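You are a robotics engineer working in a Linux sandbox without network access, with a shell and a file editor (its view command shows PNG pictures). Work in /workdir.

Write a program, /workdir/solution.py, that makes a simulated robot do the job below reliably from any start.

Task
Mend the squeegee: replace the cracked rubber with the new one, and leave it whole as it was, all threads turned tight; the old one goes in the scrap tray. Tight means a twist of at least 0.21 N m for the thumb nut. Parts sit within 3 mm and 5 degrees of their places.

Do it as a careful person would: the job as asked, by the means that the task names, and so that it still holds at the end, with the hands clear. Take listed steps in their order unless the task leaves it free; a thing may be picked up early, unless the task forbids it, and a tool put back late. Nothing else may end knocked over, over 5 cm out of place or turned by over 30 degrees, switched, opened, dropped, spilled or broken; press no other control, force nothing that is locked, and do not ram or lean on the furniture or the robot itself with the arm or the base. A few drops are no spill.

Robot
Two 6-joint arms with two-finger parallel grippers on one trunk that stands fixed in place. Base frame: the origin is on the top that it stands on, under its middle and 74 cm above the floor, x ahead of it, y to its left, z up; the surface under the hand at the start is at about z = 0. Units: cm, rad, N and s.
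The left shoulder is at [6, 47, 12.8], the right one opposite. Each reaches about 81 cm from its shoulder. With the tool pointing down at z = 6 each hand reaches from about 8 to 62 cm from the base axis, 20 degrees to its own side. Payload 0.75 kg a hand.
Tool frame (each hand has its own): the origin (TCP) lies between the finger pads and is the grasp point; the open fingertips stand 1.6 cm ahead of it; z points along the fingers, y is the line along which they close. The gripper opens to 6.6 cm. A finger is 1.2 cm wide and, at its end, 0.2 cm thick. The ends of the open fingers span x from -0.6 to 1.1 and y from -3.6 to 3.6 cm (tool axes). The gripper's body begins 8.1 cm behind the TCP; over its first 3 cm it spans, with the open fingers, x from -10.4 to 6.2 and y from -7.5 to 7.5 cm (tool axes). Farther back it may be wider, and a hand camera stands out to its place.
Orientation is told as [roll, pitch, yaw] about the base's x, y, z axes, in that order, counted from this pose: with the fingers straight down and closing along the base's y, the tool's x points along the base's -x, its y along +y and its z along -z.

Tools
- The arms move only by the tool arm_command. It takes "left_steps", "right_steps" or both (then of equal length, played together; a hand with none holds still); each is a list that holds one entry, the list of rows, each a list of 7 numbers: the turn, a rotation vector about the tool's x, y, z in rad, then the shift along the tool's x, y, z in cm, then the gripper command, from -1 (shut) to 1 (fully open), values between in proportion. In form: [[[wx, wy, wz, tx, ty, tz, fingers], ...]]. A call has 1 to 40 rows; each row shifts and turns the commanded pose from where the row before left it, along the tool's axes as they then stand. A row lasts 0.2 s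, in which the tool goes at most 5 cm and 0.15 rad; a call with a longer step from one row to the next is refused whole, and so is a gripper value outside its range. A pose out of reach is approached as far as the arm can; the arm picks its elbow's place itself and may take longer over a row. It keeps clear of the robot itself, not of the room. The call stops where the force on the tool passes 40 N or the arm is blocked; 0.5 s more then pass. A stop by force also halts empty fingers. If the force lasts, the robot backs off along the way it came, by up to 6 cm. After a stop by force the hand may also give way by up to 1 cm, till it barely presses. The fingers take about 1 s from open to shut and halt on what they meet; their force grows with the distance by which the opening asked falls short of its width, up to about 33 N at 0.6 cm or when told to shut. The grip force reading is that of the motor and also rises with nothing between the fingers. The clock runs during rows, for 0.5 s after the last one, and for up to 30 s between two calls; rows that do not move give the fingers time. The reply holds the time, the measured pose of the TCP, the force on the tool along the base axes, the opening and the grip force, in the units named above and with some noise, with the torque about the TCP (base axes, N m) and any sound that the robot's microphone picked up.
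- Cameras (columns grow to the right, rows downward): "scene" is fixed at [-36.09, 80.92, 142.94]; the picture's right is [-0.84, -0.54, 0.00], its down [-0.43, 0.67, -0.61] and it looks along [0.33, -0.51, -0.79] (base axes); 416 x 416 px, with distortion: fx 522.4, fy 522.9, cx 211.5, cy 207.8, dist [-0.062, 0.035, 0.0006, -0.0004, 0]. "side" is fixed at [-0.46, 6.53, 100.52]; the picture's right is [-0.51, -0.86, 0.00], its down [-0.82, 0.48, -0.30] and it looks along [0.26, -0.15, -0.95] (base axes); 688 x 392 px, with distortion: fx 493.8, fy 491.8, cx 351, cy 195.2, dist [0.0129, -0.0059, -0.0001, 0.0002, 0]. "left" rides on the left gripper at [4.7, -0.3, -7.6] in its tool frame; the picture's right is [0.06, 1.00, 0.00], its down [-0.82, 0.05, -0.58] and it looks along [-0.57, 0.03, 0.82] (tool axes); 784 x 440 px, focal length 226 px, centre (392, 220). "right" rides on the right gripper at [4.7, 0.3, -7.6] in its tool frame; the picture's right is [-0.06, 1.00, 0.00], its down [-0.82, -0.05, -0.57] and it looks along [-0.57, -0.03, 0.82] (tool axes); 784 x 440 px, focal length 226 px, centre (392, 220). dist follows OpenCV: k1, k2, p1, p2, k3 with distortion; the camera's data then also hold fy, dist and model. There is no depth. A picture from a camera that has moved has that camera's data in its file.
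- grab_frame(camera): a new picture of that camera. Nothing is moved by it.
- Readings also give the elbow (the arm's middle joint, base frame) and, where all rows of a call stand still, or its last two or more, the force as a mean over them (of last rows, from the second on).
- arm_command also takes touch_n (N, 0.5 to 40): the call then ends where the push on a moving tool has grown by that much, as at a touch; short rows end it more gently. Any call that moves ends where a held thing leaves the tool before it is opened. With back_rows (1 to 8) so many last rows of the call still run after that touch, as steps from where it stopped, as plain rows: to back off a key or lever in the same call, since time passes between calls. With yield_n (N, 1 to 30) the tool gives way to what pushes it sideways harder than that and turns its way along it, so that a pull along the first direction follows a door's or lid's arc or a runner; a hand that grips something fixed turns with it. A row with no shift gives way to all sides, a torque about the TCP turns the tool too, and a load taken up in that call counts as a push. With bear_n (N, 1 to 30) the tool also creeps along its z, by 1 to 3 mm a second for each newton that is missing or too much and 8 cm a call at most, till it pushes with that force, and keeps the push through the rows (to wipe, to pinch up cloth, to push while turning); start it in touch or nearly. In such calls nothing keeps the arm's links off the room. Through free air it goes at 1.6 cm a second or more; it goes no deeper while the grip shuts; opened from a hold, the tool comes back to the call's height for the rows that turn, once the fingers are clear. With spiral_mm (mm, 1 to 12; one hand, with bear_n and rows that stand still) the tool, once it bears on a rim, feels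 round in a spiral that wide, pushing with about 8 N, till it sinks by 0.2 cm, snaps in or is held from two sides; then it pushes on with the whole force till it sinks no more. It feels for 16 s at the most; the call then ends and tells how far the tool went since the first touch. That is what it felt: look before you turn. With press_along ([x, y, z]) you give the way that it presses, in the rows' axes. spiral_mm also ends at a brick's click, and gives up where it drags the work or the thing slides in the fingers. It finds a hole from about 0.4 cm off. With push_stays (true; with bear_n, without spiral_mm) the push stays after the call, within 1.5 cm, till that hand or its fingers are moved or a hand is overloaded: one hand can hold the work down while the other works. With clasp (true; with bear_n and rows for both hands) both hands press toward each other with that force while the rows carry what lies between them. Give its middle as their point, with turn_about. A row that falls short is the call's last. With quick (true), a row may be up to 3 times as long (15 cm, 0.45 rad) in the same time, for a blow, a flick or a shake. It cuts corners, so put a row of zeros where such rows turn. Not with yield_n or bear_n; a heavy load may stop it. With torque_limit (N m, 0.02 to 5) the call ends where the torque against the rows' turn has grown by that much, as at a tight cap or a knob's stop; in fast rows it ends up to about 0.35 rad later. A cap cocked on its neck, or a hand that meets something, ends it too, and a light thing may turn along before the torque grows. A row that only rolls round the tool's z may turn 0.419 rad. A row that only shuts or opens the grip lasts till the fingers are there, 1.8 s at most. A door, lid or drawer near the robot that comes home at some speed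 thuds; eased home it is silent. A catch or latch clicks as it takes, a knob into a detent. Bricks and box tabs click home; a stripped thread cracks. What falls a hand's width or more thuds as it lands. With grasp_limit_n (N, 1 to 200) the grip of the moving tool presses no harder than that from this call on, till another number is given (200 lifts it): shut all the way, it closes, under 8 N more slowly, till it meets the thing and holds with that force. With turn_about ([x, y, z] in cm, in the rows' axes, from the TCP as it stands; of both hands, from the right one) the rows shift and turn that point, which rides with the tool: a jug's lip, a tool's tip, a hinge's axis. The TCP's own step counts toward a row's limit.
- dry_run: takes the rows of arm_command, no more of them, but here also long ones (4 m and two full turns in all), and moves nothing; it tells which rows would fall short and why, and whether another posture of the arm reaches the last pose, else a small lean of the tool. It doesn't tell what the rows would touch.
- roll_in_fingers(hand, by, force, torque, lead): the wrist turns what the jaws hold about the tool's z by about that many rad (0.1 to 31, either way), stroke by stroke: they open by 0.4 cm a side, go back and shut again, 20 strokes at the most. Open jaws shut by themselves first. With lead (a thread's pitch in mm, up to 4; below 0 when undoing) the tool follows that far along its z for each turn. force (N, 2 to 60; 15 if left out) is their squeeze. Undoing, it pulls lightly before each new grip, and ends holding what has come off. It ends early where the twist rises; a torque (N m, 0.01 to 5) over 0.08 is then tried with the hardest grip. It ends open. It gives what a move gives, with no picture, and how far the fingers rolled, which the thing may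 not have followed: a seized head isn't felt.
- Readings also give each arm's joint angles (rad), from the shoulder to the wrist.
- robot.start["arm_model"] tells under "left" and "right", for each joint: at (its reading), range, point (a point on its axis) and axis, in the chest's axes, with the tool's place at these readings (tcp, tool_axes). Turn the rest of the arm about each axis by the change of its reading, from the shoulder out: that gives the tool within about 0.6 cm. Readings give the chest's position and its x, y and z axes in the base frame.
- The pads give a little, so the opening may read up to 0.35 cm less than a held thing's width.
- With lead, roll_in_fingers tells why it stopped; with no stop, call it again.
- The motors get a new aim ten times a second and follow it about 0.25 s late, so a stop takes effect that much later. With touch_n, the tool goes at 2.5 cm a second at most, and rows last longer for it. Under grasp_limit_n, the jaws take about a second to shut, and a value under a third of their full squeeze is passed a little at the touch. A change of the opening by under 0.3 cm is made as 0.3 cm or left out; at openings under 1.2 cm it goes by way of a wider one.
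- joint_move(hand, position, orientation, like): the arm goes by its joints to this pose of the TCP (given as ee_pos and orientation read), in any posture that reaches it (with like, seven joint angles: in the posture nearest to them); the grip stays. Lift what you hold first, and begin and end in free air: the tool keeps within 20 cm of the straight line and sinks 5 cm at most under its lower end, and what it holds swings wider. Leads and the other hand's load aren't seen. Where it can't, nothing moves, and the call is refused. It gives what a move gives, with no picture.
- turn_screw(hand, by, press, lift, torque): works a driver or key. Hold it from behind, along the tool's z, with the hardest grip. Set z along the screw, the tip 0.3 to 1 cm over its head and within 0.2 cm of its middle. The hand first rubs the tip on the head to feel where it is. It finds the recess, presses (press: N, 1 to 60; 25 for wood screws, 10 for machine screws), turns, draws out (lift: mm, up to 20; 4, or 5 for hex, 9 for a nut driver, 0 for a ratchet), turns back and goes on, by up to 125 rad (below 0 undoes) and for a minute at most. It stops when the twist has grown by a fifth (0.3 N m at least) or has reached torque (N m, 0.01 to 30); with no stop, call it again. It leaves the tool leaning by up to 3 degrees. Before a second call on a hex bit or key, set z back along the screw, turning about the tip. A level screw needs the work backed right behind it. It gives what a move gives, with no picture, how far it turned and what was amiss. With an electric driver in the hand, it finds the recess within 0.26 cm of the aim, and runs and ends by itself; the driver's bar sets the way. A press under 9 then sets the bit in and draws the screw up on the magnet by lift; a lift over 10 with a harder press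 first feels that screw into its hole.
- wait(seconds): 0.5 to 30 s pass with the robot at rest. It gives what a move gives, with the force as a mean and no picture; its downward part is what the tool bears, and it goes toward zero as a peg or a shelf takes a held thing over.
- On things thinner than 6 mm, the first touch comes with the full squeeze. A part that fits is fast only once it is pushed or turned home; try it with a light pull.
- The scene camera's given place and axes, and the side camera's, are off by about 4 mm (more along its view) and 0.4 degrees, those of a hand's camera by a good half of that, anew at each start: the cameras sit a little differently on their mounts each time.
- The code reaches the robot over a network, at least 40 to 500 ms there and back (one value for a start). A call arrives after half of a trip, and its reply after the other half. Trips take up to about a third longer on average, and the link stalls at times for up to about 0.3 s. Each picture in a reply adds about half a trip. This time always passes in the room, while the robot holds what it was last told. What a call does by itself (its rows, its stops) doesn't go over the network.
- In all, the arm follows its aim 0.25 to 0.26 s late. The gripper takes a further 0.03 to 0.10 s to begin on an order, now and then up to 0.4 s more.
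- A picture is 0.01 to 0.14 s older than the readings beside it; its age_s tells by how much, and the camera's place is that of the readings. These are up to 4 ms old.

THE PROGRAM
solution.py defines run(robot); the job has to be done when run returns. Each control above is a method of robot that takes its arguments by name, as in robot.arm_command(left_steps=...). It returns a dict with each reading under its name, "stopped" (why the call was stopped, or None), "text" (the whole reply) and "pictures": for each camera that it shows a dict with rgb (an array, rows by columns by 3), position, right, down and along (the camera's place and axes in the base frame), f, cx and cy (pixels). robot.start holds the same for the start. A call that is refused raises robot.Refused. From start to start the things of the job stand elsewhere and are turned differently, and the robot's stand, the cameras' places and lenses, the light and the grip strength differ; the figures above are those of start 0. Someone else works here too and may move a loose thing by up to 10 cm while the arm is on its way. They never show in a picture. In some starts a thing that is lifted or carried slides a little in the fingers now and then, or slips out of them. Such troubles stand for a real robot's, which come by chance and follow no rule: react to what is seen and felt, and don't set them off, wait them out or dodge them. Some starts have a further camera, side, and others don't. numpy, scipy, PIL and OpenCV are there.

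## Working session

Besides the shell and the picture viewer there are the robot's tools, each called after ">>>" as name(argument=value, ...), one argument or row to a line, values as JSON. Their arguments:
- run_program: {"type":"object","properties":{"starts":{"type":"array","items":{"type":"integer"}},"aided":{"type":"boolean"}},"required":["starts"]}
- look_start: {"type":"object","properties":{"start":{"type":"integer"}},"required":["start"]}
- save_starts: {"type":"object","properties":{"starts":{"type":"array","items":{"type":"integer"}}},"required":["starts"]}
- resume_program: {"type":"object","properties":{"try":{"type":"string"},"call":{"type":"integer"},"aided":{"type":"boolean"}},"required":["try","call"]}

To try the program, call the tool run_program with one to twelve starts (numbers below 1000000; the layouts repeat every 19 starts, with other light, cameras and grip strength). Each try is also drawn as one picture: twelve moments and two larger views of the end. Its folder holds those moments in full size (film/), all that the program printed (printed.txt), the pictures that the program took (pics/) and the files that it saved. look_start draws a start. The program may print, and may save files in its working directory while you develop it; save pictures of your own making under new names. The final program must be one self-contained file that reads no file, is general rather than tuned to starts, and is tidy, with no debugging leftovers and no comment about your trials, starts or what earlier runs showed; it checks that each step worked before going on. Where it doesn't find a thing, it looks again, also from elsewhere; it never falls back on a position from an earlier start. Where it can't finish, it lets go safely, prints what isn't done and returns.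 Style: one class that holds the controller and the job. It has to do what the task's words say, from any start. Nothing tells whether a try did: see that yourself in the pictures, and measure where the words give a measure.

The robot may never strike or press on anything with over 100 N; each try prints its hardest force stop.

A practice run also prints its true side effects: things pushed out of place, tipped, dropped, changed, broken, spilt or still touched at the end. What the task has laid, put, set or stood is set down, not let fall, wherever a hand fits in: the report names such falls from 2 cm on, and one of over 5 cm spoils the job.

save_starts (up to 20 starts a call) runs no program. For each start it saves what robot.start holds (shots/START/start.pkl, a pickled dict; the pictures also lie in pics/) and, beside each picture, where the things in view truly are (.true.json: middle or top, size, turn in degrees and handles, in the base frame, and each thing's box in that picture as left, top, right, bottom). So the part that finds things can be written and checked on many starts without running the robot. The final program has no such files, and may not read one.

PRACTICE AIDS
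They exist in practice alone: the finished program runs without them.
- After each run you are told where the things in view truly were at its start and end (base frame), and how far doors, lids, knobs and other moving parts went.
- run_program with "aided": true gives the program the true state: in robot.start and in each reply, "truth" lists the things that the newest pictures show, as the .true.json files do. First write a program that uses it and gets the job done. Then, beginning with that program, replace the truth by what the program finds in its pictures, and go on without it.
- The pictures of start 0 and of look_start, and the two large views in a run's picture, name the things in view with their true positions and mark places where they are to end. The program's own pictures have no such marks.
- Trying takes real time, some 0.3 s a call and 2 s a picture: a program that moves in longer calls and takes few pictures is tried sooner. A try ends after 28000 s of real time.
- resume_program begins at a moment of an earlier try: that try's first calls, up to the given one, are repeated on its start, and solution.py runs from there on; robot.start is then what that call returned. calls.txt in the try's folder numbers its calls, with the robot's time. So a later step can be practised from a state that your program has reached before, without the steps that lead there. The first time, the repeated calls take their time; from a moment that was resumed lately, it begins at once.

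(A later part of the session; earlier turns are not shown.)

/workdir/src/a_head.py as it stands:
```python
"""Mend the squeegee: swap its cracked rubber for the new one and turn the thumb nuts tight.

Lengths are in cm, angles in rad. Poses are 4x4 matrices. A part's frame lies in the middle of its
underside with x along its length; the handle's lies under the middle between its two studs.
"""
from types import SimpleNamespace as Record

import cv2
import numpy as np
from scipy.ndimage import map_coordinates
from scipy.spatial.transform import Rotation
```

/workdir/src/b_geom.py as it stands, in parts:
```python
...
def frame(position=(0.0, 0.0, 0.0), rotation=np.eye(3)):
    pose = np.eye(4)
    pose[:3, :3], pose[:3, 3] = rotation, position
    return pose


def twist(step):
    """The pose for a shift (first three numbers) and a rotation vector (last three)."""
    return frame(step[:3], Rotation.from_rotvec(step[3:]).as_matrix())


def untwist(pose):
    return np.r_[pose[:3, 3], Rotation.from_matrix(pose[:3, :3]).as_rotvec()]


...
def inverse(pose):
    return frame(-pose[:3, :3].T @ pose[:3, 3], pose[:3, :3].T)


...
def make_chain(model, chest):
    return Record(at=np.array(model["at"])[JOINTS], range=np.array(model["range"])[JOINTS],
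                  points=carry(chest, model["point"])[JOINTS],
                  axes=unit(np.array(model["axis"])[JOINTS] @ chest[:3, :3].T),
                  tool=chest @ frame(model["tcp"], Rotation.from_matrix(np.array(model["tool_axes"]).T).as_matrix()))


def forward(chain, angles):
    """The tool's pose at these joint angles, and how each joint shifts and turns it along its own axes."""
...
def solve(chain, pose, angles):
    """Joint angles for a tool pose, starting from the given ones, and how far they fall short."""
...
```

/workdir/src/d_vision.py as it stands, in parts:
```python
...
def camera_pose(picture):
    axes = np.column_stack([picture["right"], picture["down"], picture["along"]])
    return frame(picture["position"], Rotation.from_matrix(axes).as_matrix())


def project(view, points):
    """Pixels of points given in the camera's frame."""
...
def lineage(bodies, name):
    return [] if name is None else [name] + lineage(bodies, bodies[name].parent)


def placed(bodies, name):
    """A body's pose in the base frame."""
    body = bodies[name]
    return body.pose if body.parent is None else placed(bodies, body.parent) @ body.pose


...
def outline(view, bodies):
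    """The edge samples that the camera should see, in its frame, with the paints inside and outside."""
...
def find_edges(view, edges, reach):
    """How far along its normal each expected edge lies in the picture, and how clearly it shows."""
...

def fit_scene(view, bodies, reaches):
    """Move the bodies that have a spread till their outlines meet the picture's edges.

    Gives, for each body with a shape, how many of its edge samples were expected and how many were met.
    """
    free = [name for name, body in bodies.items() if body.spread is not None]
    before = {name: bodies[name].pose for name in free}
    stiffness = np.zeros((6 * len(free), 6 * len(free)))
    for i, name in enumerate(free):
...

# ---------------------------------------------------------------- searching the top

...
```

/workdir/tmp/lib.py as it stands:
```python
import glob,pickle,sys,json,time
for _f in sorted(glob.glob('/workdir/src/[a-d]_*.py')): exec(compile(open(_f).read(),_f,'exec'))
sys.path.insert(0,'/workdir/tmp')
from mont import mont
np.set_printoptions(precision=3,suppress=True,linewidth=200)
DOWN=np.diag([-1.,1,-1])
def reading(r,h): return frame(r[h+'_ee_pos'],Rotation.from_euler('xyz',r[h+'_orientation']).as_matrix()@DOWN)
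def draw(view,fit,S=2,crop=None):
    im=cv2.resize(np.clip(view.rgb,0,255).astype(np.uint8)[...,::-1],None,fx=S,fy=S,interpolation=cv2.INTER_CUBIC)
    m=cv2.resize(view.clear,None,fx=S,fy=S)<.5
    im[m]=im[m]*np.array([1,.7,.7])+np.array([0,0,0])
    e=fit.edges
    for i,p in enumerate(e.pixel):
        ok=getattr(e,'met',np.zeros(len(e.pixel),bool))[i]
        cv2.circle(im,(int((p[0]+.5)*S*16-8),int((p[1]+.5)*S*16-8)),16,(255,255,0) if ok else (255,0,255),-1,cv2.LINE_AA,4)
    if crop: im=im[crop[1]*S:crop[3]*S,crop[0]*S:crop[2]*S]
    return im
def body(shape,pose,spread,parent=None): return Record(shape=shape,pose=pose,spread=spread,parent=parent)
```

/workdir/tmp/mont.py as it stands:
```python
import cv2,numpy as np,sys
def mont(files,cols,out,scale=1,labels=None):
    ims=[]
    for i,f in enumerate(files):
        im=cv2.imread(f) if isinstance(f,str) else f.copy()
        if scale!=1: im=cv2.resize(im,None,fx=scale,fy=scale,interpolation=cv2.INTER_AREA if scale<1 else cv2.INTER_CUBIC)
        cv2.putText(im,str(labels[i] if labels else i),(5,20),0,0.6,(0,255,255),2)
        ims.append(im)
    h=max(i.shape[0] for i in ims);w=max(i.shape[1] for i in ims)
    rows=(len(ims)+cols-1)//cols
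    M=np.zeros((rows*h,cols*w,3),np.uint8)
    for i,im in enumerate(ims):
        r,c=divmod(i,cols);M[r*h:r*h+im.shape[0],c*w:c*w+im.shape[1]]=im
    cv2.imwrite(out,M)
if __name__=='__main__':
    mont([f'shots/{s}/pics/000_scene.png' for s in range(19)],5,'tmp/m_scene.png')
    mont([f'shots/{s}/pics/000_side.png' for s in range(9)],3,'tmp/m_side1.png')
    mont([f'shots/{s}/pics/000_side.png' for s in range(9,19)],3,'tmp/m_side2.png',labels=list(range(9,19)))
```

```bash
cd /workdir; cat > tmp/t5.py <<'EOF'
exec(open('/workdir/tmp/lib.py').read())
np.set_printoptions(precision=1)
for s in (0,):
    d=pickle.load(open(f'shots/{s}/start.pkl','rb')); h='right'
    ch=make_chain(d['arm_model'][h],frame(d['chest position']))
    L=pickle.load(open(f'runs/004_start{s}/log.pkl','rb'))
    prev=None
    for i,(hh,p,R,r) in enumerate(L):
        if hh!=h: continue
        q0=np.array(r[h+'_joint angles'])[JOINTS]
        q,_=solve(ch,reading(r,h),q0); qc,_=solve(ch,frame(p,R),q0)
        if prev is not None and (i>82): print(i,r['time'],'dq',(q-prev)*1e3,'lag',(qc-q)*1e3,'pos',np.round((np.array(r[h+'_ee_pos'])-p)*10,1),r[h+'_contact_force'])
        prev=q
EOF
python tmp/t5.py
```

```text
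83 120.7 dq [ 7.2 -0.6  0.4 -3.1 -0.8  8.2] lag [ 227.8  135.9 -223.6 -523.   266.9 1436.7] pos [20.4 -3.8 18.6] [0.6, 0.5, -0.9]
84 121.7 dq [ 5.7  0.7 -0.4 -1.5  0.3  6.2] lag [ 224.6  142.3 -234.5 -521.5  270.7 1432.9] pos [18.3 -5.2 18.3] [-0.1, -1.1, -1.6]
85 122.8 dq [ 6.3 -1.6  0.7 -2.1 -0.3  8.1] lag [ 220.7  151.1 -246.6 -519.4  275.2 1427.3] pos [15.9 -6.7 18.6] [0.5, -0.1, -1.0]
86 124.3 dq [-0.2  0.  -0.1  0.4  2.9 -1.2] lag [ 220.9  148.4 -251.1 -519.9  279.6 1428.6] pos [15.5 -7.  16.1] [0.1, 1.4, -3.0]
87 125.3 dq [-2.5  0.2 -0.8 -1.7  6.7  0.4] lag [ 223.4  145.6 -254.9 -518.2  280.1 1428.1] pos [15.7 -8.3 13.5] [0.8, 3.0, -4.8]
88 126.4 dq [-2.4  0.8 -2.  -0.8  6.7  1.2] lag [ 225.7  142.3 -257.6 -517.3  280.8 1426.9] pos [16.  -9.2 11.1] [0.6, 1.3, -4.6]
89 127.4 dq [-1.7 -2.4  1.  -2.5  4.   1.4] lag [ 227.4  142.2 -263.4 -514.9  284.1 1425.6] pos [ 16.1 -10.5   9.1] [1.6, 3.4, -4.4]
90 128.5 dq [-2.1 -6.   0.4 -1.6  5.8  1.4] lag [ 229.5  145.8 -268.7 -513.3  285.6 1424.2] pos [ 16.1 -11.8   8.9] [1.5, 3.1, -5.4]
91 129.5 dq [-3.6 -2.1 -3.6 -3.4  9.4  2.4] lag [ 233.1  145.5 -270.1 -509.9  283.5 1421.9] pos [ 17.  -13.2   8. ] [-0.1, 1.5, -6.3]
92 130.6 dq [-1.5 -3.2 -4.5 -3.  10.1  4.8] lag [ 234.6  146.4 -270.6 -506.9  280.7 1417.1] pos [ 17.1 -14.    7.9] [-0.4, 1.6, -5.4]
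93 131.6 dq [-3.  -4.7 -0.8 -1.3  6.2  0.3] lag [ 237.6  148.9 -274.9 -505.6  281.9 1416.8] pos [ 17.6 -15.3   7.5] [0.2, 0.8, -5.9]
94 132.7 dq [-1.7 -1.4 -0.2  1.8  0.2 -2.7] lag [ 239.3  152.5 -269.6 -507.4  274.4 1419.5] pos [ 18.1 -15.4  10.8] [-0.6, -0.9, -4.2]
95 133.7 dq [ 1.4 -1.  -0.1 -0.3 -6.8  0.5] lag [ 237.8  155.8 -264.4 -507.1  273.9 1419. ] pos [ 18.7 -14.3  13.9] [1.8, 1.1, -1.8]
96 134.8 dq [ 1.9  0.5 -1.1 -0.6 -9.7  0.7] lag [ 236.   157.7 -258.3 -506.6  276.2 1418.3] pos [ 19.8 -12.6  16.7] [2.3, 1.6, 0.5]
97 135.9 dq [ 1.7 -0.8  2.1  2.  -6.5 -2.3] lag [ 234.2  160.9 -255.5 -508.6  275.4 1420.6] pos [ 19.6 -11.7  19.2] [4.2, 4.0, 1.7]
98 137.0 dq [ 3.4  0.2 -0.6  1.5 -4.   0.9] lag [ 230.9  163.2 -250.1 -510.   272.1 1419.7] pos [ 18.9 -10.2  22. ] [3.2, 2.3, 2.3]
99 138.1 dq [  2.6  -1.4   3.8   3.1 -10.6  -4.1] lag [ 228.2  167.1 -249.1 -513.1  275.4 1423.8] pos [18.6 -8.9 24.4] [3.3, 2.2, 3.1]
100 139.1 dq [ 2.6  0.3  0.5  1.8 -5.6 -0.9] lag [ 225.6  169.4 -244.9 -515.   273.7 1424.6] pos [18.2 -7.6 26.9] [1.5, 0.4, 2.9]
101 140.2 dq [ 3.   0.4  1.3  0.3 -2.8 -0.5] lag [ 222.6  171.7 -241.6 -515.3  269.3 1425.1] pos [17.2 -6.9 28.9] [1.3, 1.5, 3.6]
102 141.2 dq [ 3.2  5.6  0.8  1.1 -9.7  0.4] lag [ 219.4  168.8 -237.9 -516.4  271.8 1424.6] pos [17.2 -5.2 29. ] [1.4, 0.0, 4.3]
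103 142.3 dq [ 2.9  3.5  1.9  1.4 -6.  -0.4] lag [ 216.5  168.1 -235.3 -517.7  270.6 1425. ] pos [16.5 -4.2 29.6] [1.0, 0.6, 3.9]
104 143.3 dq [ 2.1  6.4  0.1  2.3 -4.3 -2.1] lag [ 214.4  164.5 -231.  -520.   267.7 1427.1] pos [16.1 -3.1 29.5] [1.0, -0.8, 4.0]
105 144.3 dq [ 2.2  3.2  1.5  1.3 -5.1 -0.7] lag [ 212.2  164.2 -228.3 -521.3  265.7 1427.8] pos [15.6 -2.3 30.3] [1.3, -0.7, 4.7]
106 145.4 dq [ 1.8  5.1  0.2  1.4 -5.9 -0.5] lag [ 210.4  161.9 -224.2 -522.8  264.4 1428.3] pos [15.6 -1.2 30.7] [0.4, -0.1, 3.5]
107 146.5 dq [ 3.1  7.7 -0.9 -0.5 -7.1  0.3] lag [ 207.2  157.3 -219.2 -522.2  264.4 1428. ] pos [15.6  0.3 30.2] [0.1, -1.7, 2.9]
108 147.5 dq [ 1.1  4.9  1.5  4.6 -6.2 -4.4] lag [ 206.1  155.4 -216.6 -526.9  263.5 1432.3] pos [15.4  1.3 30.5] [1.2, 0.1, 4.3]
109 148.5 dq [ 2.4  2.3  3.3  1.5 -7.7 -2. ] lag [ 203.8  156.2 -216.  -528.4  264.2 1434.4] pos [14.9  2.  31.2] [2.2, 0.4, 4.1]
110 149.6 dq [ 0.1  0.2  2.1  0.9 -0.8  0.4] lag [ 203.6  152.9 -222.1 -529.3  272.  1433.9] pos [14.5  1.7 28. ] [-1.7, -1.9, 0.8]
111 150.7 dq [ 0.6  2.4 -3.5 -1.6  9.3  0.8] lag [ 203.1  147.4 -222.6 -527.8  269.8 1433.2] pos [13.5  1.4 25.2] [-1.8, -1.0, 0.0]
112 151.7 dq [-3.4 -0.8  1.3  0.9  4.2 -1.1] lag [ 206.5  145.2 -228.1 -528.7  272.7 1434.2] pos [13.9  0.  22.6] [-1.6, -1.1, -1.0]
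113 152.8 dq [-2.6 -0.8  1.1 -1.7  3.8  0. ] lag [ 209.1  143.1 -233.3 -527.   276.1 1434.2] pos [14.3 -1.4 19.9] [-0.9, -0.1, -1.8]
114 153.8 dq [-1.1  0.5 -0.6 -2.7  7.9  2.1] lag [ 210.2  139.7 -237.  -524.3  275.3 1432.1] pos [13.8 -2.7 17. ] [1.2, 1.5, -3.0]
115 154.9 dq [-2.9  0.5 -1.2 -1.9  6.6  1.1] lag [ 213.1  136.4 -240.1 -522.5  275.9 1431.1] pos [14.3 -4.  14.4] [0.7, 1.6, -3.6]
116 155.9 dq [-1.4 -0.9 -0.2 -2.3  4.4  1.9] lag [ 214.5  134.6 -244.4 -520.1  278.7 1429.1] pos [14.4 -5.  12.1] [1.4, 3.5, -4.2]
117 157.0 dq [-3.6 -2.4  0.1  1.2  7.1 -1.1] lag [ 218.1  134.3 -249.  -521.3  278.8 1430.2] pos [14.6 -6.4 10.6] [2.5, 2.9, -5.2]
118 159.4 dq [ 0.  -1.8 -0.2 -0.8  0.9  0.8] lag [ 218.1  136.1 -248.8 -520.5  278.  1429.4] pos [14.6 -6.5 11.4] [2.7, 3.1, -4.6]
119 161.4 dq [-0.3 -0.2 -3.  -1.1  2.9  1.7] lag [ 218.4  136.3 -245.8 -519.5  275.1 1427.7] pos [14.9 -6.3 12.3] [1.4, 3.4, -4.2]
120 163.2 dq [ 0.3 -1.2 -0.3 -1.9 -0.5  1.1] lag [ 218.   137.5 -245.5 -517.5  275.6 1426.6] pos [15.1 -6.3 12.8] [2.3, 3.1, -3.8]
121 165.1 dq [-1.1 -1.3  1.6  2.4 -1.7 -3.3] lag [ 219.1  138.9 -247.1 -519.9  277.3 1429.9] pos [15.3 -6.4 13.1] [2.0, 3.4, -3.4]
122 166.9 dq [-0.2 -0.4 -0.9 -0.4  1.2  0.6] lag [ 219.3  139.2 -246.1 -519.5  276.1 1429.4] pos [15.4 -6.4 13.5] [1.4, 3.7, -3.6]
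123 168.7 dq [-0.  -1.5  0.9 -0.4 -1.2 -0.4] lag [ 219.3  140.8 -247.  -519.1  277.2 1429.8] pos [15.5 -6.5 13.9] [2.7, 2.9, -2.9]
124 170.6 dq [-0.2 -0.4 -0.9 -0.4  1.2  0.6] lag [ 219.5  141.1 -246.1 -518.7  276.  1429.2] pos [15.6 -6.5 14.3] [1.8, 3.4, -3.4]
125 172.4 dq [ 0.7 -0.  -1.4 -0.6  1.   1.5] lag [ 218.9  141.2 -244.7 -518.1  275.1 1427.7] pos [15.5 -6.2 14.7] [1.7, 3.3, -3.6]
126 174.3 dq [ 0.3 -1.4  1.  -0.4 -1.6 -0.3] lag [ 218.5  142.5 -245.6 -517.8  276.7 1428. ] pos [15.5 -6.2 15. ] [1.4, 3.8, -2.3]
127 176.1 dq [-0.7 -0.6 -0.5 -0.3  1.3  0. ] lag [ 219.2  143.2 -245.1 -517.5  275.3 1428. ] pos [15.7 -6.4 15.4] [2.5, 3.8, -2.6]
```

```bash
cd /workdir; cat > tmp/t6.py <<'EOF'
exec(open('/workdir/tmp/lib.py').read())
np.set_printoptions(precision=2)
for s in (0,12):
    d=pickle.load(open(f'shots/{s}/start.pkl','rb')); h='right'
    ch=make_chain(d['arm_model'][h],frame(d['chest position']))
    L=pickle.load(open(f'runs/004_start{s}/log.pkl','rb'))
    E=[]
    for i,(hh,p,R,r) in enumerate(L):
        if hh!=h: continue
        q0=np.array(r[h+'_joint angles'])[JOINTS]
        e=untwist(inverse(forward(ch,q0)[0])@reading(r,h)); E.append(e)
        if i>117 or i<22: print(i,np.round(q0,4).tolist(),r[h+'_ee_pos'],r[h+'_orientation'],e[:3]*10,e[3:]*1e3)
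    E=np.array(E); print(E[25:].mean(0)*[10,10,10,1e3,1e3,1e3],E[25:].std(0)*[10,10,10,1e3,1e3,1e3])
r=pickle.load(open(sorted(glob.glob('runs/004_start0/snap*'))[3],'rb'))
print({k:v for k,v in r['pictures']['right'].items() if k!='rgb'})
EOF
python tmp/t6.py
```

```text
1 [1.112, 0.307, 1.314, 0.0, 1.525, 1.115] [25.78, -7.02, 18.1] [-0.005, 0.002, -0.004] [-0.28 -0.05  0.2 ] [1.11 0.82 0.27]
2 [1.025, 0.309, 1.548, 0.11, 1.213, 0.993] [27.69, -7.51, 11.24] [0.113, 0.051, -0.002] [-0.78 -0.57  0.37] [3.12 1.23 1.38]
3 [1.084, 0.314, 1.546, 0.086, 1.36, 1.562] [24.27, -8.94, 11.11] [-0.078, 0.082, -0.502] [-0.16  0.68 -0.19] [-0.61 -0.42 -1.22]
4 [1.176, 0.312, 1.52, -0.143, 1.335, 2.21] [25.25, -8.0, 12.0] [0.061, -0.129, -1.004] [0.18 0.25 0.03] [-0.4  -1.    0.53]
5 [1.18, 0.415, 1.382, -0.035, 1.381, 2.681] [24.21, -4.7, 11.18] [0.014, -0.049, -1.496] [ 0.02  0.46 -0.02] [ 0.38 -0.42  1.14]
6 [1.026, 0.197, 1.679, 0.066, 1.105, 2.993] [27.52, -9.18, 12.33] [-0.04, 0.166, -1.995] [-0.02 -0.14  0.32] [ 0.71 -0.57 -0.89]
7 [1.018, 0.197, 1.651, 0.068, 1.143, 3.044] [27.83, -9.25, 13.16] [-0.051, 0.155, -2.054] [ 0.53 -0.02 -0.14] [-0.31  0.39 -0.27]
8 [1.016, 0.197, 1.648, 0.07, 1.148, 3.044] [27.86, -9.3, 13.2] [-0.052, 0.152, -2.056] [0.31 0.02 0.26] [-1.41 -0.79 -0.75]
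9 [0.969, 0.119, 1.686, 0.305, 1.122, 2.632] [25.92, -8.39, 16.28] [-0.169, 0.318, -1.793] [ 0.64 -0.26 -0.46] [-0.7   1.97 -1.57]
10 [0.85, 0.356, 1.408, 0.468, 1.388, 2.082] [29.5, -6.88, 15.16] [-0.266, 0.379, -1.373] [-0.32  0.24  0.08] [ 1.54 -0.79  0.39]
11 [0.902, 0.251, 1.623, 0.478, 1.068, 1.71] [28.5, -5.6, 13.68] [0.094, 0.471, -0.979] [-0.27  0.64  0.37] [-0.17 -1.    1.2 ]
12 [0.897, 0.091, 1.854, 0.375, 0.944, 1.347] [27.6, -10.48, 12.95] [0.3, 0.29, -0.592] [ 0.04  0.75 -0.54] [-1.74  0.48  2.02]
13 [0.853, 0.365, 1.562, 0.504, 1.244, 0.853] [28.45, -7.38, 10.53] [0.271, 0.395, -0.119] [ 0.29  0.26 -0.38] [-0.22  0.29  0.62]
14 [0.894, 0.288, 1.641, 0.524, 1.072, 0.51] [27.95, -5.65, 11.8] [0.471, 0.159, 0.201] [-0.29  0.43  0.03] [ 0.26  0.73 -2.02]
15 [0.953, 0.286, 1.592, 0.408, 1.107, 0.26] [27.09, -5.12, 12.49] [0.409, -0.021, 0.532] [-0.47 -0.1   0.11] [-1.02 -0.91 -0.21]
16 [0.829, 0.23, 1.843, 0.778, 0.983, -0.522] [26.38, -7.46, 10.47] [0.62, -0.262, 0.845] [ 0.19 -0.09  0.44] [-0.27 -0.01  1.5 ]
17 [0.901, 0.234, 1.765, 0.686, 0.995, -0.757] [25.38, -5.5, 11.82] [0.45, -0.435, 1.213] [-0.02 -0.64  0.03] [ 1.57 -0.41  1.25]
18 [0.831, 0.171, 1.768, 0.541, 1.166, -1.086] [26.39, -10.62, 13.06] [0.267, -0.431, 1.648] [-0.05  0.04 -0.1 ] [-0.99  0.23  1.26]
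19 [0.819, 0.302, 1.698, 0.644, 1.093, -1.571] [28.51, -7.35, 10.47] [0.042, -0.578, 2.086] [ 0.18 -0.28 -0.02] [0.52 0.34 0.22]
20 [0.813, 0.304, 1.553, 0.422, 1.257, -1.778] [30.9, -9.35, 12.84] [-0.089, -0.395, 2.482] [-0.08 -0.26 -0.23] [-0.24  0.23 -0.31]
21 [0.899, 0.241, 1.756, 0.517, 0.976, 0.093] [27.37, -7.09, 10.35] [0.475, -0.061, 0.532] [-0.67 -0.61  0.23] [ 1.27 -1.89 -0.11]
118 [0.901, 0.241, 1.765, 0.52, 0.97, 0.087] [27.16, -7.15, 10.14] [0.477, -0.057, 0.534] [-0.46 -0.24 -0.03] [-0.93 -0.14  2.34]
119 [0.899, 0.241, 1.763, 0.52, 0.97, 0.087] [27.19, -7.13, 10.23] [0.477, -0.057, 0.534] [ 0.2   0.42 -0.04] [-0.33  2.46  1.39]
120 [0.899, 0.239, 1.763, 0.52, 0.972, 0.087] [27.21, -7.13, 10.28] [0.476, -0.059, 0.534] [-0.3   0.16  0.26] [1.2  0.37 1.29]
121 [0.899, 0.239, 1.763, 0.52, 0.972, 0.087] [27.23, -7.14, 10.31] [0.478, -0.061, 0.534] [-0.44  0.13 -0.09] [-0.8  -1.41  0.37]
122 [0.899, 0.237, 1.763, 0.52, 0.972, 0.087] [27.24, -7.14, 10.35] [0.478, -0.061, 0.534] [-0.45 -0.16  0.31] [-0.09  0.27  1.19]
123 [0.899, 0.237, 1.763, 0.52, 0.972, 0.087] [27.25, -7.15, 10.39] [0.478, -0.063, 0.534] [-0.51 -0.09 -0.1 ] [-0.08 -1.51  0.27]
124 [0.899, 0.236, 1.763, 0.52, 0.972, 0.089] [27.26, -7.15, 10.43] [0.478, -0.063, 0.534] [-0.57 -0.17 -0.09] [ 0.27 -0.67 -1.32]
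125 [0.899, 0.236, 1.761, 0.52, 0.972, 0.089] [27.25, -7.12, 10.47] [0.478, -0.063, 0.534] [-0.06 -0.18  0.14] [ 0.98  1.01 -0.5 ]
126 [0.899, 0.236, 1.761, 0.52, 0.972, 0.089] [27.25, -7.12, 10.5] [0.478, -0.065, 0.534] [-0.08 -0.04 -0.13] [ 0.98 -0.76 -1.42]
127 [0.899, 0.234, 1.761, 0.52, 0.972, 0.089] [27.27, -7.14, 10.54] [0.478, -0.065, 0.534] [-0.08 -0.52  0.17] [ 1.7   0.91 -0.6 ]
[-0.24  0.01  0.11 -0.03 -0.02  0.16] [0.26 0.32 0.25 0.82 1.07 1.21]
1 [0.819, 0.133, 1.569, -0.002, 1.454, 0.817] [32.9, -18.26, 17.9] [-0.01, 0.007, 0.002] [-0.01  0.34 -0.47] [-1.92 -0.64 -0.55]
2 [0.717, 0.166, 1.726, 0.12, 1.204, 0.675] [34.82, -18.83, 12.08] [0.115, 0.037, 0.004] [0.57 0.35 0.39] [ 0.95  0.49 -1.15]
3 [0.778, 0.164, 1.758, 0.058, 1.309, 1.258] [31.67, -20.09, 11.21] [-0.069, 0.078, -0.499] [0.34 0.13 0.38] [ 0.17 -0.77 -1.91]
4 [0.876, 0.124, 1.778, -0.14, 1.225, 1.92] [32.57, -19.26, 12.24] [0.056, -0.122, -1.002] [-0.24 -0.15  0.48] [ 0.43 -0.88  0.31]
5 [0.902, 0.215, 1.689, -0.049, 1.269, 2.417] [31.46, -16.23, 11.09] [0.014, -0.056, -1.501] [ 0.11 -0.44 -0.02] [-0.35 -0.7   0.15]
6 [0.684, 0.075, 1.84, 0.127, 1.1, 2.625] [34.8, -20.54, 12.51] [-0.044, 0.168, -1.995] [ 0.71 -0.31 -0.24] [ 0.36  2.39 -0.95]
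7 [0.721, 0.185, 1.658, 0.049, 1.286, 3.054] [35.83, -19.58, 13.14] [-0.045, 0.014, -2.347] [-0.2   0.34  0.4 ] [-0.96 -1.49 -0.5 ]
8 [0.721, 0.187, 1.656, 0.049, 1.288, 3.054] [35.87, -19.55, 13.14] [-0.045, 0.014, -2.347] [0.13 0.4  0.17] [-1.13  0.5  -0.5 ]
9 [0.675, 0.131, 1.66, 0.26, 1.278, 2.667] [34.7, -17.72, 15.9] [-0.199, 0.171, -2.077] [0.15 0.02 0.27] [0.19 0.57 0.82]
10 [0.557, 0.358, 1.417, 0.412, 1.506, 2.131] [38.29, -17.52, 14.57] [-0.349, 0.257, -1.677] [-0.43 -0.13  0.09] [-0.26 -0.14  0.66]
11 [0.607, 0.25, 1.62, 0.414, 1.203, 1.768] [37.63, -15.95, 13.17] [-0.04, 0.395, -1.307] [-0.14  0.06 -0.45] [ 0.05  0.96 -0.1 ]
12 [0.6, 0.079, 1.836, 0.297, 1.107, 1.407] [35.41, -20.55, 13.02] [0.152, 0.256, -0.904] [-0.01  0.14  0.07] [-1.79 -1.22 -2.22]
13 [0.56, 0.344, 1.597, 0.435, 1.356, 0.915] [36.57, -18.14, 10.14] [0.112, 0.429, -0.459] [ 0.09 -0.3   0.07] [ 0.25 -0.5   0.  ]
14 [0.599, 0.272, 1.655, 0.45, 1.194, 0.579] [36.93, -16.09, 11.36] [0.349, 0.237, -0.103] [ 0.01 -0.05  0.47] [1.04 0.5  0.62]
15 [0.66, 0.271, 1.602, 0.351, 1.237, 0.312] [36.31, -15.32, 12.31] [0.323, 0.091, 0.25] [ 0.01 -0.47 -0.03] [-0.08  2.14  1.51]
16 [0.529, 0.202, 1.859, 0.661, 1.093, -0.408] [34.9, -17.48, 10.17] [0.571, -0.126, 0.583] [-0.06 -0.06  0.37] [-0.22 -0.02 -0.62]
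17 [0.602, 0.208, 1.791, 0.593, 1.108, -0.663] [34.33, -15.39, 11.29] [0.457, -0.29, 0.934] [0.17 0.32 0.09] [-0.48 -0.28  0.36]
18 [0.539, 0.162, 1.777, 0.468, 1.302, -1.009] [33.68, -20.28, 12.73] [0.353, -0.295, 1.346] [-0.29  0.31  0.02] [-0.17 -0.87 -1.2 ]
19 [0.52, 0.274, 1.733, 0.555, 1.199, -1.491] [36.6, -18.13, 9.98] [0.175, -0.487, 1.744] [-0.14  0.48  0.42] [-2.28 -0.44  0.01]
20 [0.518, 0.278, 1.559, 0.351, 1.381, -1.73] [38.9, -20.49, 13.42] [0.035, -0.349, 2.162] [-0.15 -0.11 -0.52] [ 0.77  0.21 -1.25]
21 [0.599, 0.22, 1.773, 0.435, 1.105, 0.159] [35.88, -17.55, 10.09] [0.391, 0.054, 0.258] [-0.12 -0.2  -0.5 ] [-0.33 -2.06  2.04]
118 [0.604, 0.215, 1.791, 0.438, 1.094, 0.159] [35.43, -17.53, 9.76] [0.391, 0.058, 0.26] [0.11 0.15 0.07] [-0.46 -0.3   0.07]
119 [0.604, 0.213, 1.791, 0.438, 1.094, 0.159] [35.46, -17.51, 9.85] [0.391, 0.056, 0.26] [-0.17  0.27  0.02] [ 0.21 -0.42  0.06]
120 [0.604, 0.213, 1.789, 0.438, 1.094, 0.159] [35.48, -17.51, 9.89] [0.391, 0.056, 0.26] [ 0.21 -0.04  0.11] [0.89 1.31 0.82]
121 [0.604, 0.211, 1.789, 0.438, 1.094, 0.159] [35.5, -17.51, 9.94] [0.391, 0.054, 0.26] [ 0.05 -0.23  0.37] [1.56 1.18 0.8 ]
122 [0.604, 0.211, 1.789, 0.438, 1.094, 0.159] [35.52, -17.52, 10.0] [0.392, 0.053, 0.26] [-0.08 -0.13 -0.25] [0.56 0.26 0.42]
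123 [0.604, 0.211, 1.787, 0.436, 1.096, 0.161] [35.53, -17.52, 10.04] [0.392, 0.053, 0.26] [ 0.06 -0.01 -0.15] [-0.84  0.3   0.09]
124 [0.604, 0.209, 1.787, 0.436, 1.096, 0.161] [35.54, -17.52, 10.04] [0.393, 0.05, 0.26] [-0.03 -0.36  0.59] [-1.17 -0.75 -0.3 ]
125 [0.604, 0.209, 1.787, 0.436, 1.096, 0.161] [35.55, -17.52, 10.08] [0.393, 0.05, 0.26] [-0.11 -0.23  0.2 ] [-1.17 -0.75 -0.3 ]
126 [0.604, 0.208, 1.787, 0.436, 1.096, 0.161] [35.57, -17.53, 10.13] [0.393, 0.05, 0.26] [-0.25 -0.34  0.05] [-0.83  0.12  0.07]
127 [0.602, 0.208, 1.787, 0.436, 1.096, 0.161] [35.58, -17.53, 10.16] [0.393, 0.049, 0.26] [0.09 0.41 0.06] [-0.73 -0.04 -2.15]
[-0.02  0.01  0.09  0.09 -0.08 -0.12] [0.26 0.3  0.28 0.84 1.23 1.19]
{'position': array([24.07,  0.44, 18.51]), 'right': array([1.  , 0.02, 0.01]), 'down': array([ 0.  , -0.79,  0.61]), 'along': array([ 0.02, -0.61, -0.79]), 'f': 225.9, 'cx': 392.0, 'cy': 220.0, 'age_s': 0.105}
```

```bash
cd /workdir; python - <<'EOF'
s=open('src/d_vision.py').read()
a=s.index('def fit_scene'); b=s.index('# ---------------------------------------------------------------- searching the top')
new='''def fit_scene(view, bodies, free, doubt, reaches):
    """Move the free bodies, whose joint covariance is `doubt`, till their outlines meet the picture's edges.

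    Gives their steps, the covariance left, and for each body how many edge samples were expected and met.
    """
    before, stiffness = bodies, np.linalg.inv(doubt)
    bodies = {name: Record(**vars(body)) for name, body in before.items()}
    fit = Record(steps=np.zeros(len(doubt)), doubt=doubt, expected=Counter(), met=Counter(), bodies=bodies)
    for reach in reaches:
        edges = outline(view, bodies)
        if len(edges.point) == 0:
            return fit
        shift, score = find_edges(view, edges, reach)
        pull = np.column_stack([((project(view, edges.point + 1e-4 * axis) - edges.pixel) * edges.normal).sum(1) / 1e-4
                                for axis in np.eye(3)])
        back, slopes = inverse(placed(bodies, "camera")), []
        for name in free:
            pose = back @ placed(bodies, name)
            riders = [owner for owner in bodies if name in lineage(bodies, owner)]
            sign = np.isin(edges.owner, riders).astype(float) - ("camera" in riders)
            lever = np.cross(edges.point - pose[:3, 3], pull)
            slopes.append(sign[:, None] * np.c_[pull @ pose[:3, :3], lever @ pose[:3, :3]])
        slope = np.hstack(slopes)
        trust, step = np.clip(score * 3 - 0.2, 0, 1) / 0.7 ** 2, np.zeros(len(doubt))
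        for scale in np.geomspace(reach, max(0.8, reach / 4), 5):
            weight = trust / (1 + ((shift - slope @ step) / scale) ** 2) ** 2 / max(1.0, scale) ** 2
            firmness = slope.T @ (slope * weight[:, None]) + stiffness
            step = np.linalg.solve(firmness, slope.T @ (weight * shift) - stiffness @ fit.steps)
        for name, part in zip(free, step.reshape(-1, 6)):
            bodies[name].pose = bodies[name].pose @ twist(part)
        fit.steps = np.concatenate([untwist(inverse(before[name].pose) @ bodies[name].pose) for name in free])
    edges.met = (trust > 0.3) & (abs(shift - slope @ step) < 1.2)
    fit.doubt, fit.edges = np.linalg.inv(firmness), edges
    fit.expected, fit.met = Counter(edges.owner), Counter(edges.owner[edges.met])
    return fit


'''
open('src/d_vision.py','w').write(s[:a]+new+s[b:])
s=open('src/a_head.py').read()
s=s.replace('from types import','from collections import Counter\nfrom types import').replace('from scipy.ndimage import map_coordinates\n','')
open('src/a_head.py','w').write(s)
EOF
cat tmp/t3.py | head -70; cat tmp/t2.py | head -50
```

```text
exec(open('/workdir/tmp/lib.py').read())
TRUE={0:flat(25.68,-6.43,0,np.radians(-111.8)),12:flat(32.93,-17.78,0,np.radians(-124.8))}
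SQ=[('red',1.8,-9,9,-4.15,-1.25),('brown',2.2,-9,9,1.25,8.0)]
h='right'; V=[]
SH=make_shapes()
def bodies(tool,mount,true,oy=-1.4):
    return {'tool':body(None,tool,[1.5]*3+[.08]*3),'camera':body(None,mount,None,'tool'),'handle':body(SH['handle'],true,None),
       'old':body(SH['old'],flat(0,-RUBBER_HOLE_Y,.9),None,'handle'),'strip':body(SH['strip'],flat(0,0,1.8),None,'handle'),
       'nut0':body(SH['nut0'],flat(-5,0,NZ),None,'handle'),'nut1':body(SH['nut0'],flat(5,0,NZ),None,'handle')}
NZ=2.6
for s in (0,12):
    d=pickle.load(open(f'shots/{s}/start.pkl','rb'))
    v0=make_view(d['pictures'][h]); m0=inverse(reading(d,h))@v0.pose
    mount,q=fit_mount([(v0,d[h+'_finger_gap'])],m0)
    for f in sorted(glob.glob(f'runs/004_start{s}/snap*.pkl')):
        r=pickle.load(open(f,'rb'))
        v=make_view(r['pictures'][h]); read=v.pose@inverse(m0); v.pose=read@mount
        mask_fingers(v,mount,6.6)
        P,sc=search([v],SQ,TRUE[s],6,0.3)
        B=bodies(TRUE[s]@inverse(P)@read,mount,TRUE[s]); fit=fit_scene(v,B,(16,12,8,5,3,2,2))
        fr=sum(fit.met.values())/sum(fit.expected.values())
        V.append(Record(s=s,v=v,read=read,mount=mount,tool=B['tool'].pose,fr=fr,r=r['reading'],f=f))
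print([round(x.fr,2) for x in V])
names=['RIDGE_FRONT','RIDGE_BACK','RIDGE_TOP','RIDGE_ROUND','RUBBER_HOLE_Y','NUT_RADIUS','HOLE_RADIUS','NZ','STRIP_WIDTH','STUD_RADIUS','STUD_TOP','PLATE_TOP','RUBBER_WIDTH','LENGTH','STRIP_THICK']
def local(B,e):
    back=inverse(placed(B,'camera')); out=np.zeros((len(e.point),3))
    return out
for it in range(5):
    A=np.eye(len(names))/.3**2; b=np.zeros(len(names)); tot=0;cnt=0
    shapes=[]
    for n in names:
        globals()[n]+=1e-3; shapes.append((make_shapes(),RUBBER_HOLE_Y,NZ)); globals()[n]-=1e-3
    base=make_shapes()
    for x in V:
        SH=base; B=bodies(x.tool,x.mount,TRUE[x.s]); fit=fit_scene(x.v,B,(4,3,2,2)); x.tool=B['tool'].pose; x.fit=fit
        x.fr=sum(fit.met.values())/sum(fit.expected.values())
        if x.fr<.55: continue
        e=outline(x.v,B); sh,sc=find_edges(x.v,e,3)
        w=np.clip(sc*3-.2,0,1)/(1+(sh/1.2)**2)**2; tot+=np.sum(w*sh**2); cnt+=w.sum()
        def deriv(B2,eps):
            e2=outline(x.v,B2); dd=np.linalg.norm(e.pixel[:,None]-e2.pixel[None],axis=2)+5*(e.normal@e2.normal.T<.99); j=dd.argmin(1)
            return ((e2.pixel[j]-e.pixel)*e.normal).sum(1)/eps*(dd.min(1)<.1)
        Jg=[]
        for SH,a,c in shapes:
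            B2=bodies(x.tool,x.mount,TRUE[x.s]); B2['old'].pose=flat(0,-a,.9); B2['nut0'].pose=flat(-5,0,c); B2['nut1'].pose=flat(5,0,c); Jg.append(deriv(B2,1e-3))
        SH=base
        Jc=[deriv(bodies(x.tool@twist(np.eye(6)[k]*1e-4),x.mount,TRUE[x.s]),1e-4) for k in range(6)]
        Jg,Jc=np.array(Jg).T,np.array(Jc).T
        Pm=np.linalg.solve(Jc.T@(Jc*w[:,None]),(Jc*w[:,None]).T)
        Jr=Jg-Jc@(Pm@Jg); A+=Jr.T@(Jr*w[:,None]); b+=Jr.T@(w*sh)
    fixed=[names.index(n) for n in('LENGTH',)]
    for k in fixed: A[k,k]+=1e9
    st=np.linalg.solve(A,b)
    for n,dv in zip(names,st): globals()[n]+=dv
    print(np.sqrt(tot/cnt).round(3),{n:round(float(globals()[n]),3) for n in names})
print(np.sqrt(np.diag(np.linalg.inv(A)))); print([round(x.fr,2) for x in V])
pickle.dump([(x.s,x.read,x.tool,x.fr,x.r,x.f) for x in V],open('tmp/poses.pkl','wb'))
mont([draw(x.v,x.fit,2,(170,0,600,270)) for x in V[2:40:7]],2,'tmp/m1.png')
exec(open('/workdir/tmp/lib.py').read())
np.set_printoptions(precision=2)
for s in (0,12):
    d=pickle.load(open(f'shots/{s}/start.pkl','rb')); h='right'
    ch=make_chain(d['arm_model'][h],frame(d['chest position']))
    log=pickle.load(open(f'runs/004_start{s}/log.pkl','rb'))
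    # re-anchor: unknown rigid offset in the tool frame; use the offset at the mean
    L=[];TA=[];Q=[]
    rows=log[21:]
    offs=np.mean([untwist(reading(r,h)@inverse(frame(p,R))) for hh,p,R,r in rows],0)
    O=twist(offs)
    for i,(hh,p,R,r) in enumerate(rows):
        q0=np.array(r[h+'_joint angles'])[JOINTS]; T=reading(r,h)
        q,e=solve(ch,T,q0); qc,e=solve(ch,O@frame(p,R),q)
        _,J=forward(ch,q)
        w=np.r_[T[:3,:3].T@r[h+'_contact_force']/100,T[:3,:3].T@r[h+'_ft_torque']]
        L.append((q-qc)*1000); TA.append(J.T@w); Q.append(q*1000)
    L,TA,Q=map(np.array,(L,TA,Q))
    for j in range(6):
        a,b=np.polyfit(L[:,j],TA[:,j],1); print(s,j,'kp',round(a*1000,1),'res Nm',np.std(TA[:,j]-a*L[:,j]-b).round(3),'tau range',TA[:,j].min().round(2),TA[:,j].max().round(2),'lag range',L[:,j].min().round(1),L[:,j].max().round(1))
    if s==12:
        for i in list(range(0,34))+list(range(64,98)): print(i,'dq',np.round(Q[i]-Q[i-1],1),'lag',np.round(L[i],1),'tau',TA[i])
```

```bash
cd /workdir; cat > tmp/t7.py <<'EOF'
exec(open('/workdir/tmp/lib.py').read())
np.set_printoptions(precision=5)
d=pickle.load(open(f'shots/0/start.pkl','rb')); h='right'
ch=make_chain(d['arm_model'][h],frame(d['chest position']))
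m0=inverse(ch.tool)@camera_pose(d['pictures'][h])
print(m0)
for f in sorted(glob.glob('runs/004_start0/snap*'))[:12]:
    r=pickle.load(open(f,'rb')); p=r['pictures']['right']
    q=np.array(r['reading'][h+'_joint angles'])[JOINTS]
    T,J=forward(ch,q); q=q+np.linalg.pinv(J[:3])@(T[:3,:3].T@(np.array(r['reading'][h+'_ee_pos'])-T[:3,3]))
    print(p['position'],p['right'],untwist(inverse(forward(ch,q)[0])@camera_pose(p)@inverse(m0))*[10,10,10,1e3,1e3,1e3])
print(r['text'])
EOF
python tmp/t7.py
```

```text
[[-0.06013 -0.81753 -0.57274  4.6211 ]
 [ 0.99819 -0.04914 -0.03466  0.3717 ]
 [ 0.0002  -0.57378  0.81901 -7.57816]
 [ 0.       0.       0.       1.     ]]
[23.41 -8.01 18.98] [0.0677 0.9917 0.1101] [ 0.4249  -0.22258  0.5452   1.02803  0.92342 -0.32262]
[21.17 -6.16 18.99] [ 0.5267  0.8459 -0.0832] [ 0.65156 -0.24509  0.05126  2.14422 -0.50053 -0.28057]
[22.13 -3.26 18.92] [0.8679 0.4922 0.0672] [ 1.17197  0.05495 -0.04214  0.83456 -1.18741 -0.64391]
[24.07  0.44 18.51] [0.9997 0.0151 0.015 ] [ 1.44743 -0.35447  0.05846  2.78179 -1.62487  0.571  ]
[29.53 -6.26 20.56] [ 0.8869 -0.4591 -0.0505] [ 1.63078 -0.55848  0.08015  1.55469 -2.22109  0.17148]
[30.12 -6.4  21.33] [ 0.8586 -0.5088 -0.0621] [ 1.69371 -0.72738  0.23664  2.17452 -3.33631  0.30487]
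[30.16 -6.46 21.39] [ 0.8579 -0.5098 -0.0625] [ 1.45411 -0.6971  -0.12206  0.77908 -3.51398 -1.17679]
[27.99 -6.58 24.76] [ 0.9582 -0.2215 -0.1808] [ 1.20543 -0.3552   0.36962  2.03033 -2.8195   0.35276]
[31.45 -4.72 23.59] [ 0.9361  0.2288 -0.2668] [ 0.96205 -0.15505  0.18392  1.90667 -2.24174  0.77001]
[27.74 -5.16 22.55] [0.8782 0.4752 0.0548] [ 1.04346 -0.57338  0.27007  2.26892 -1.29804  0.57526]
[ 24.57 -10.72  21.28] [0.6506 0.7119 0.2645] [ 0.39463 -0.28296  0.42329  1.50901  0.23086  3.15306]
[26.84 -8.84 19.12] [0.2709 0.9366 0.2221] [0.07349 0.13198 0.32249 1.89274 1.4901  1.37962]
taken
```

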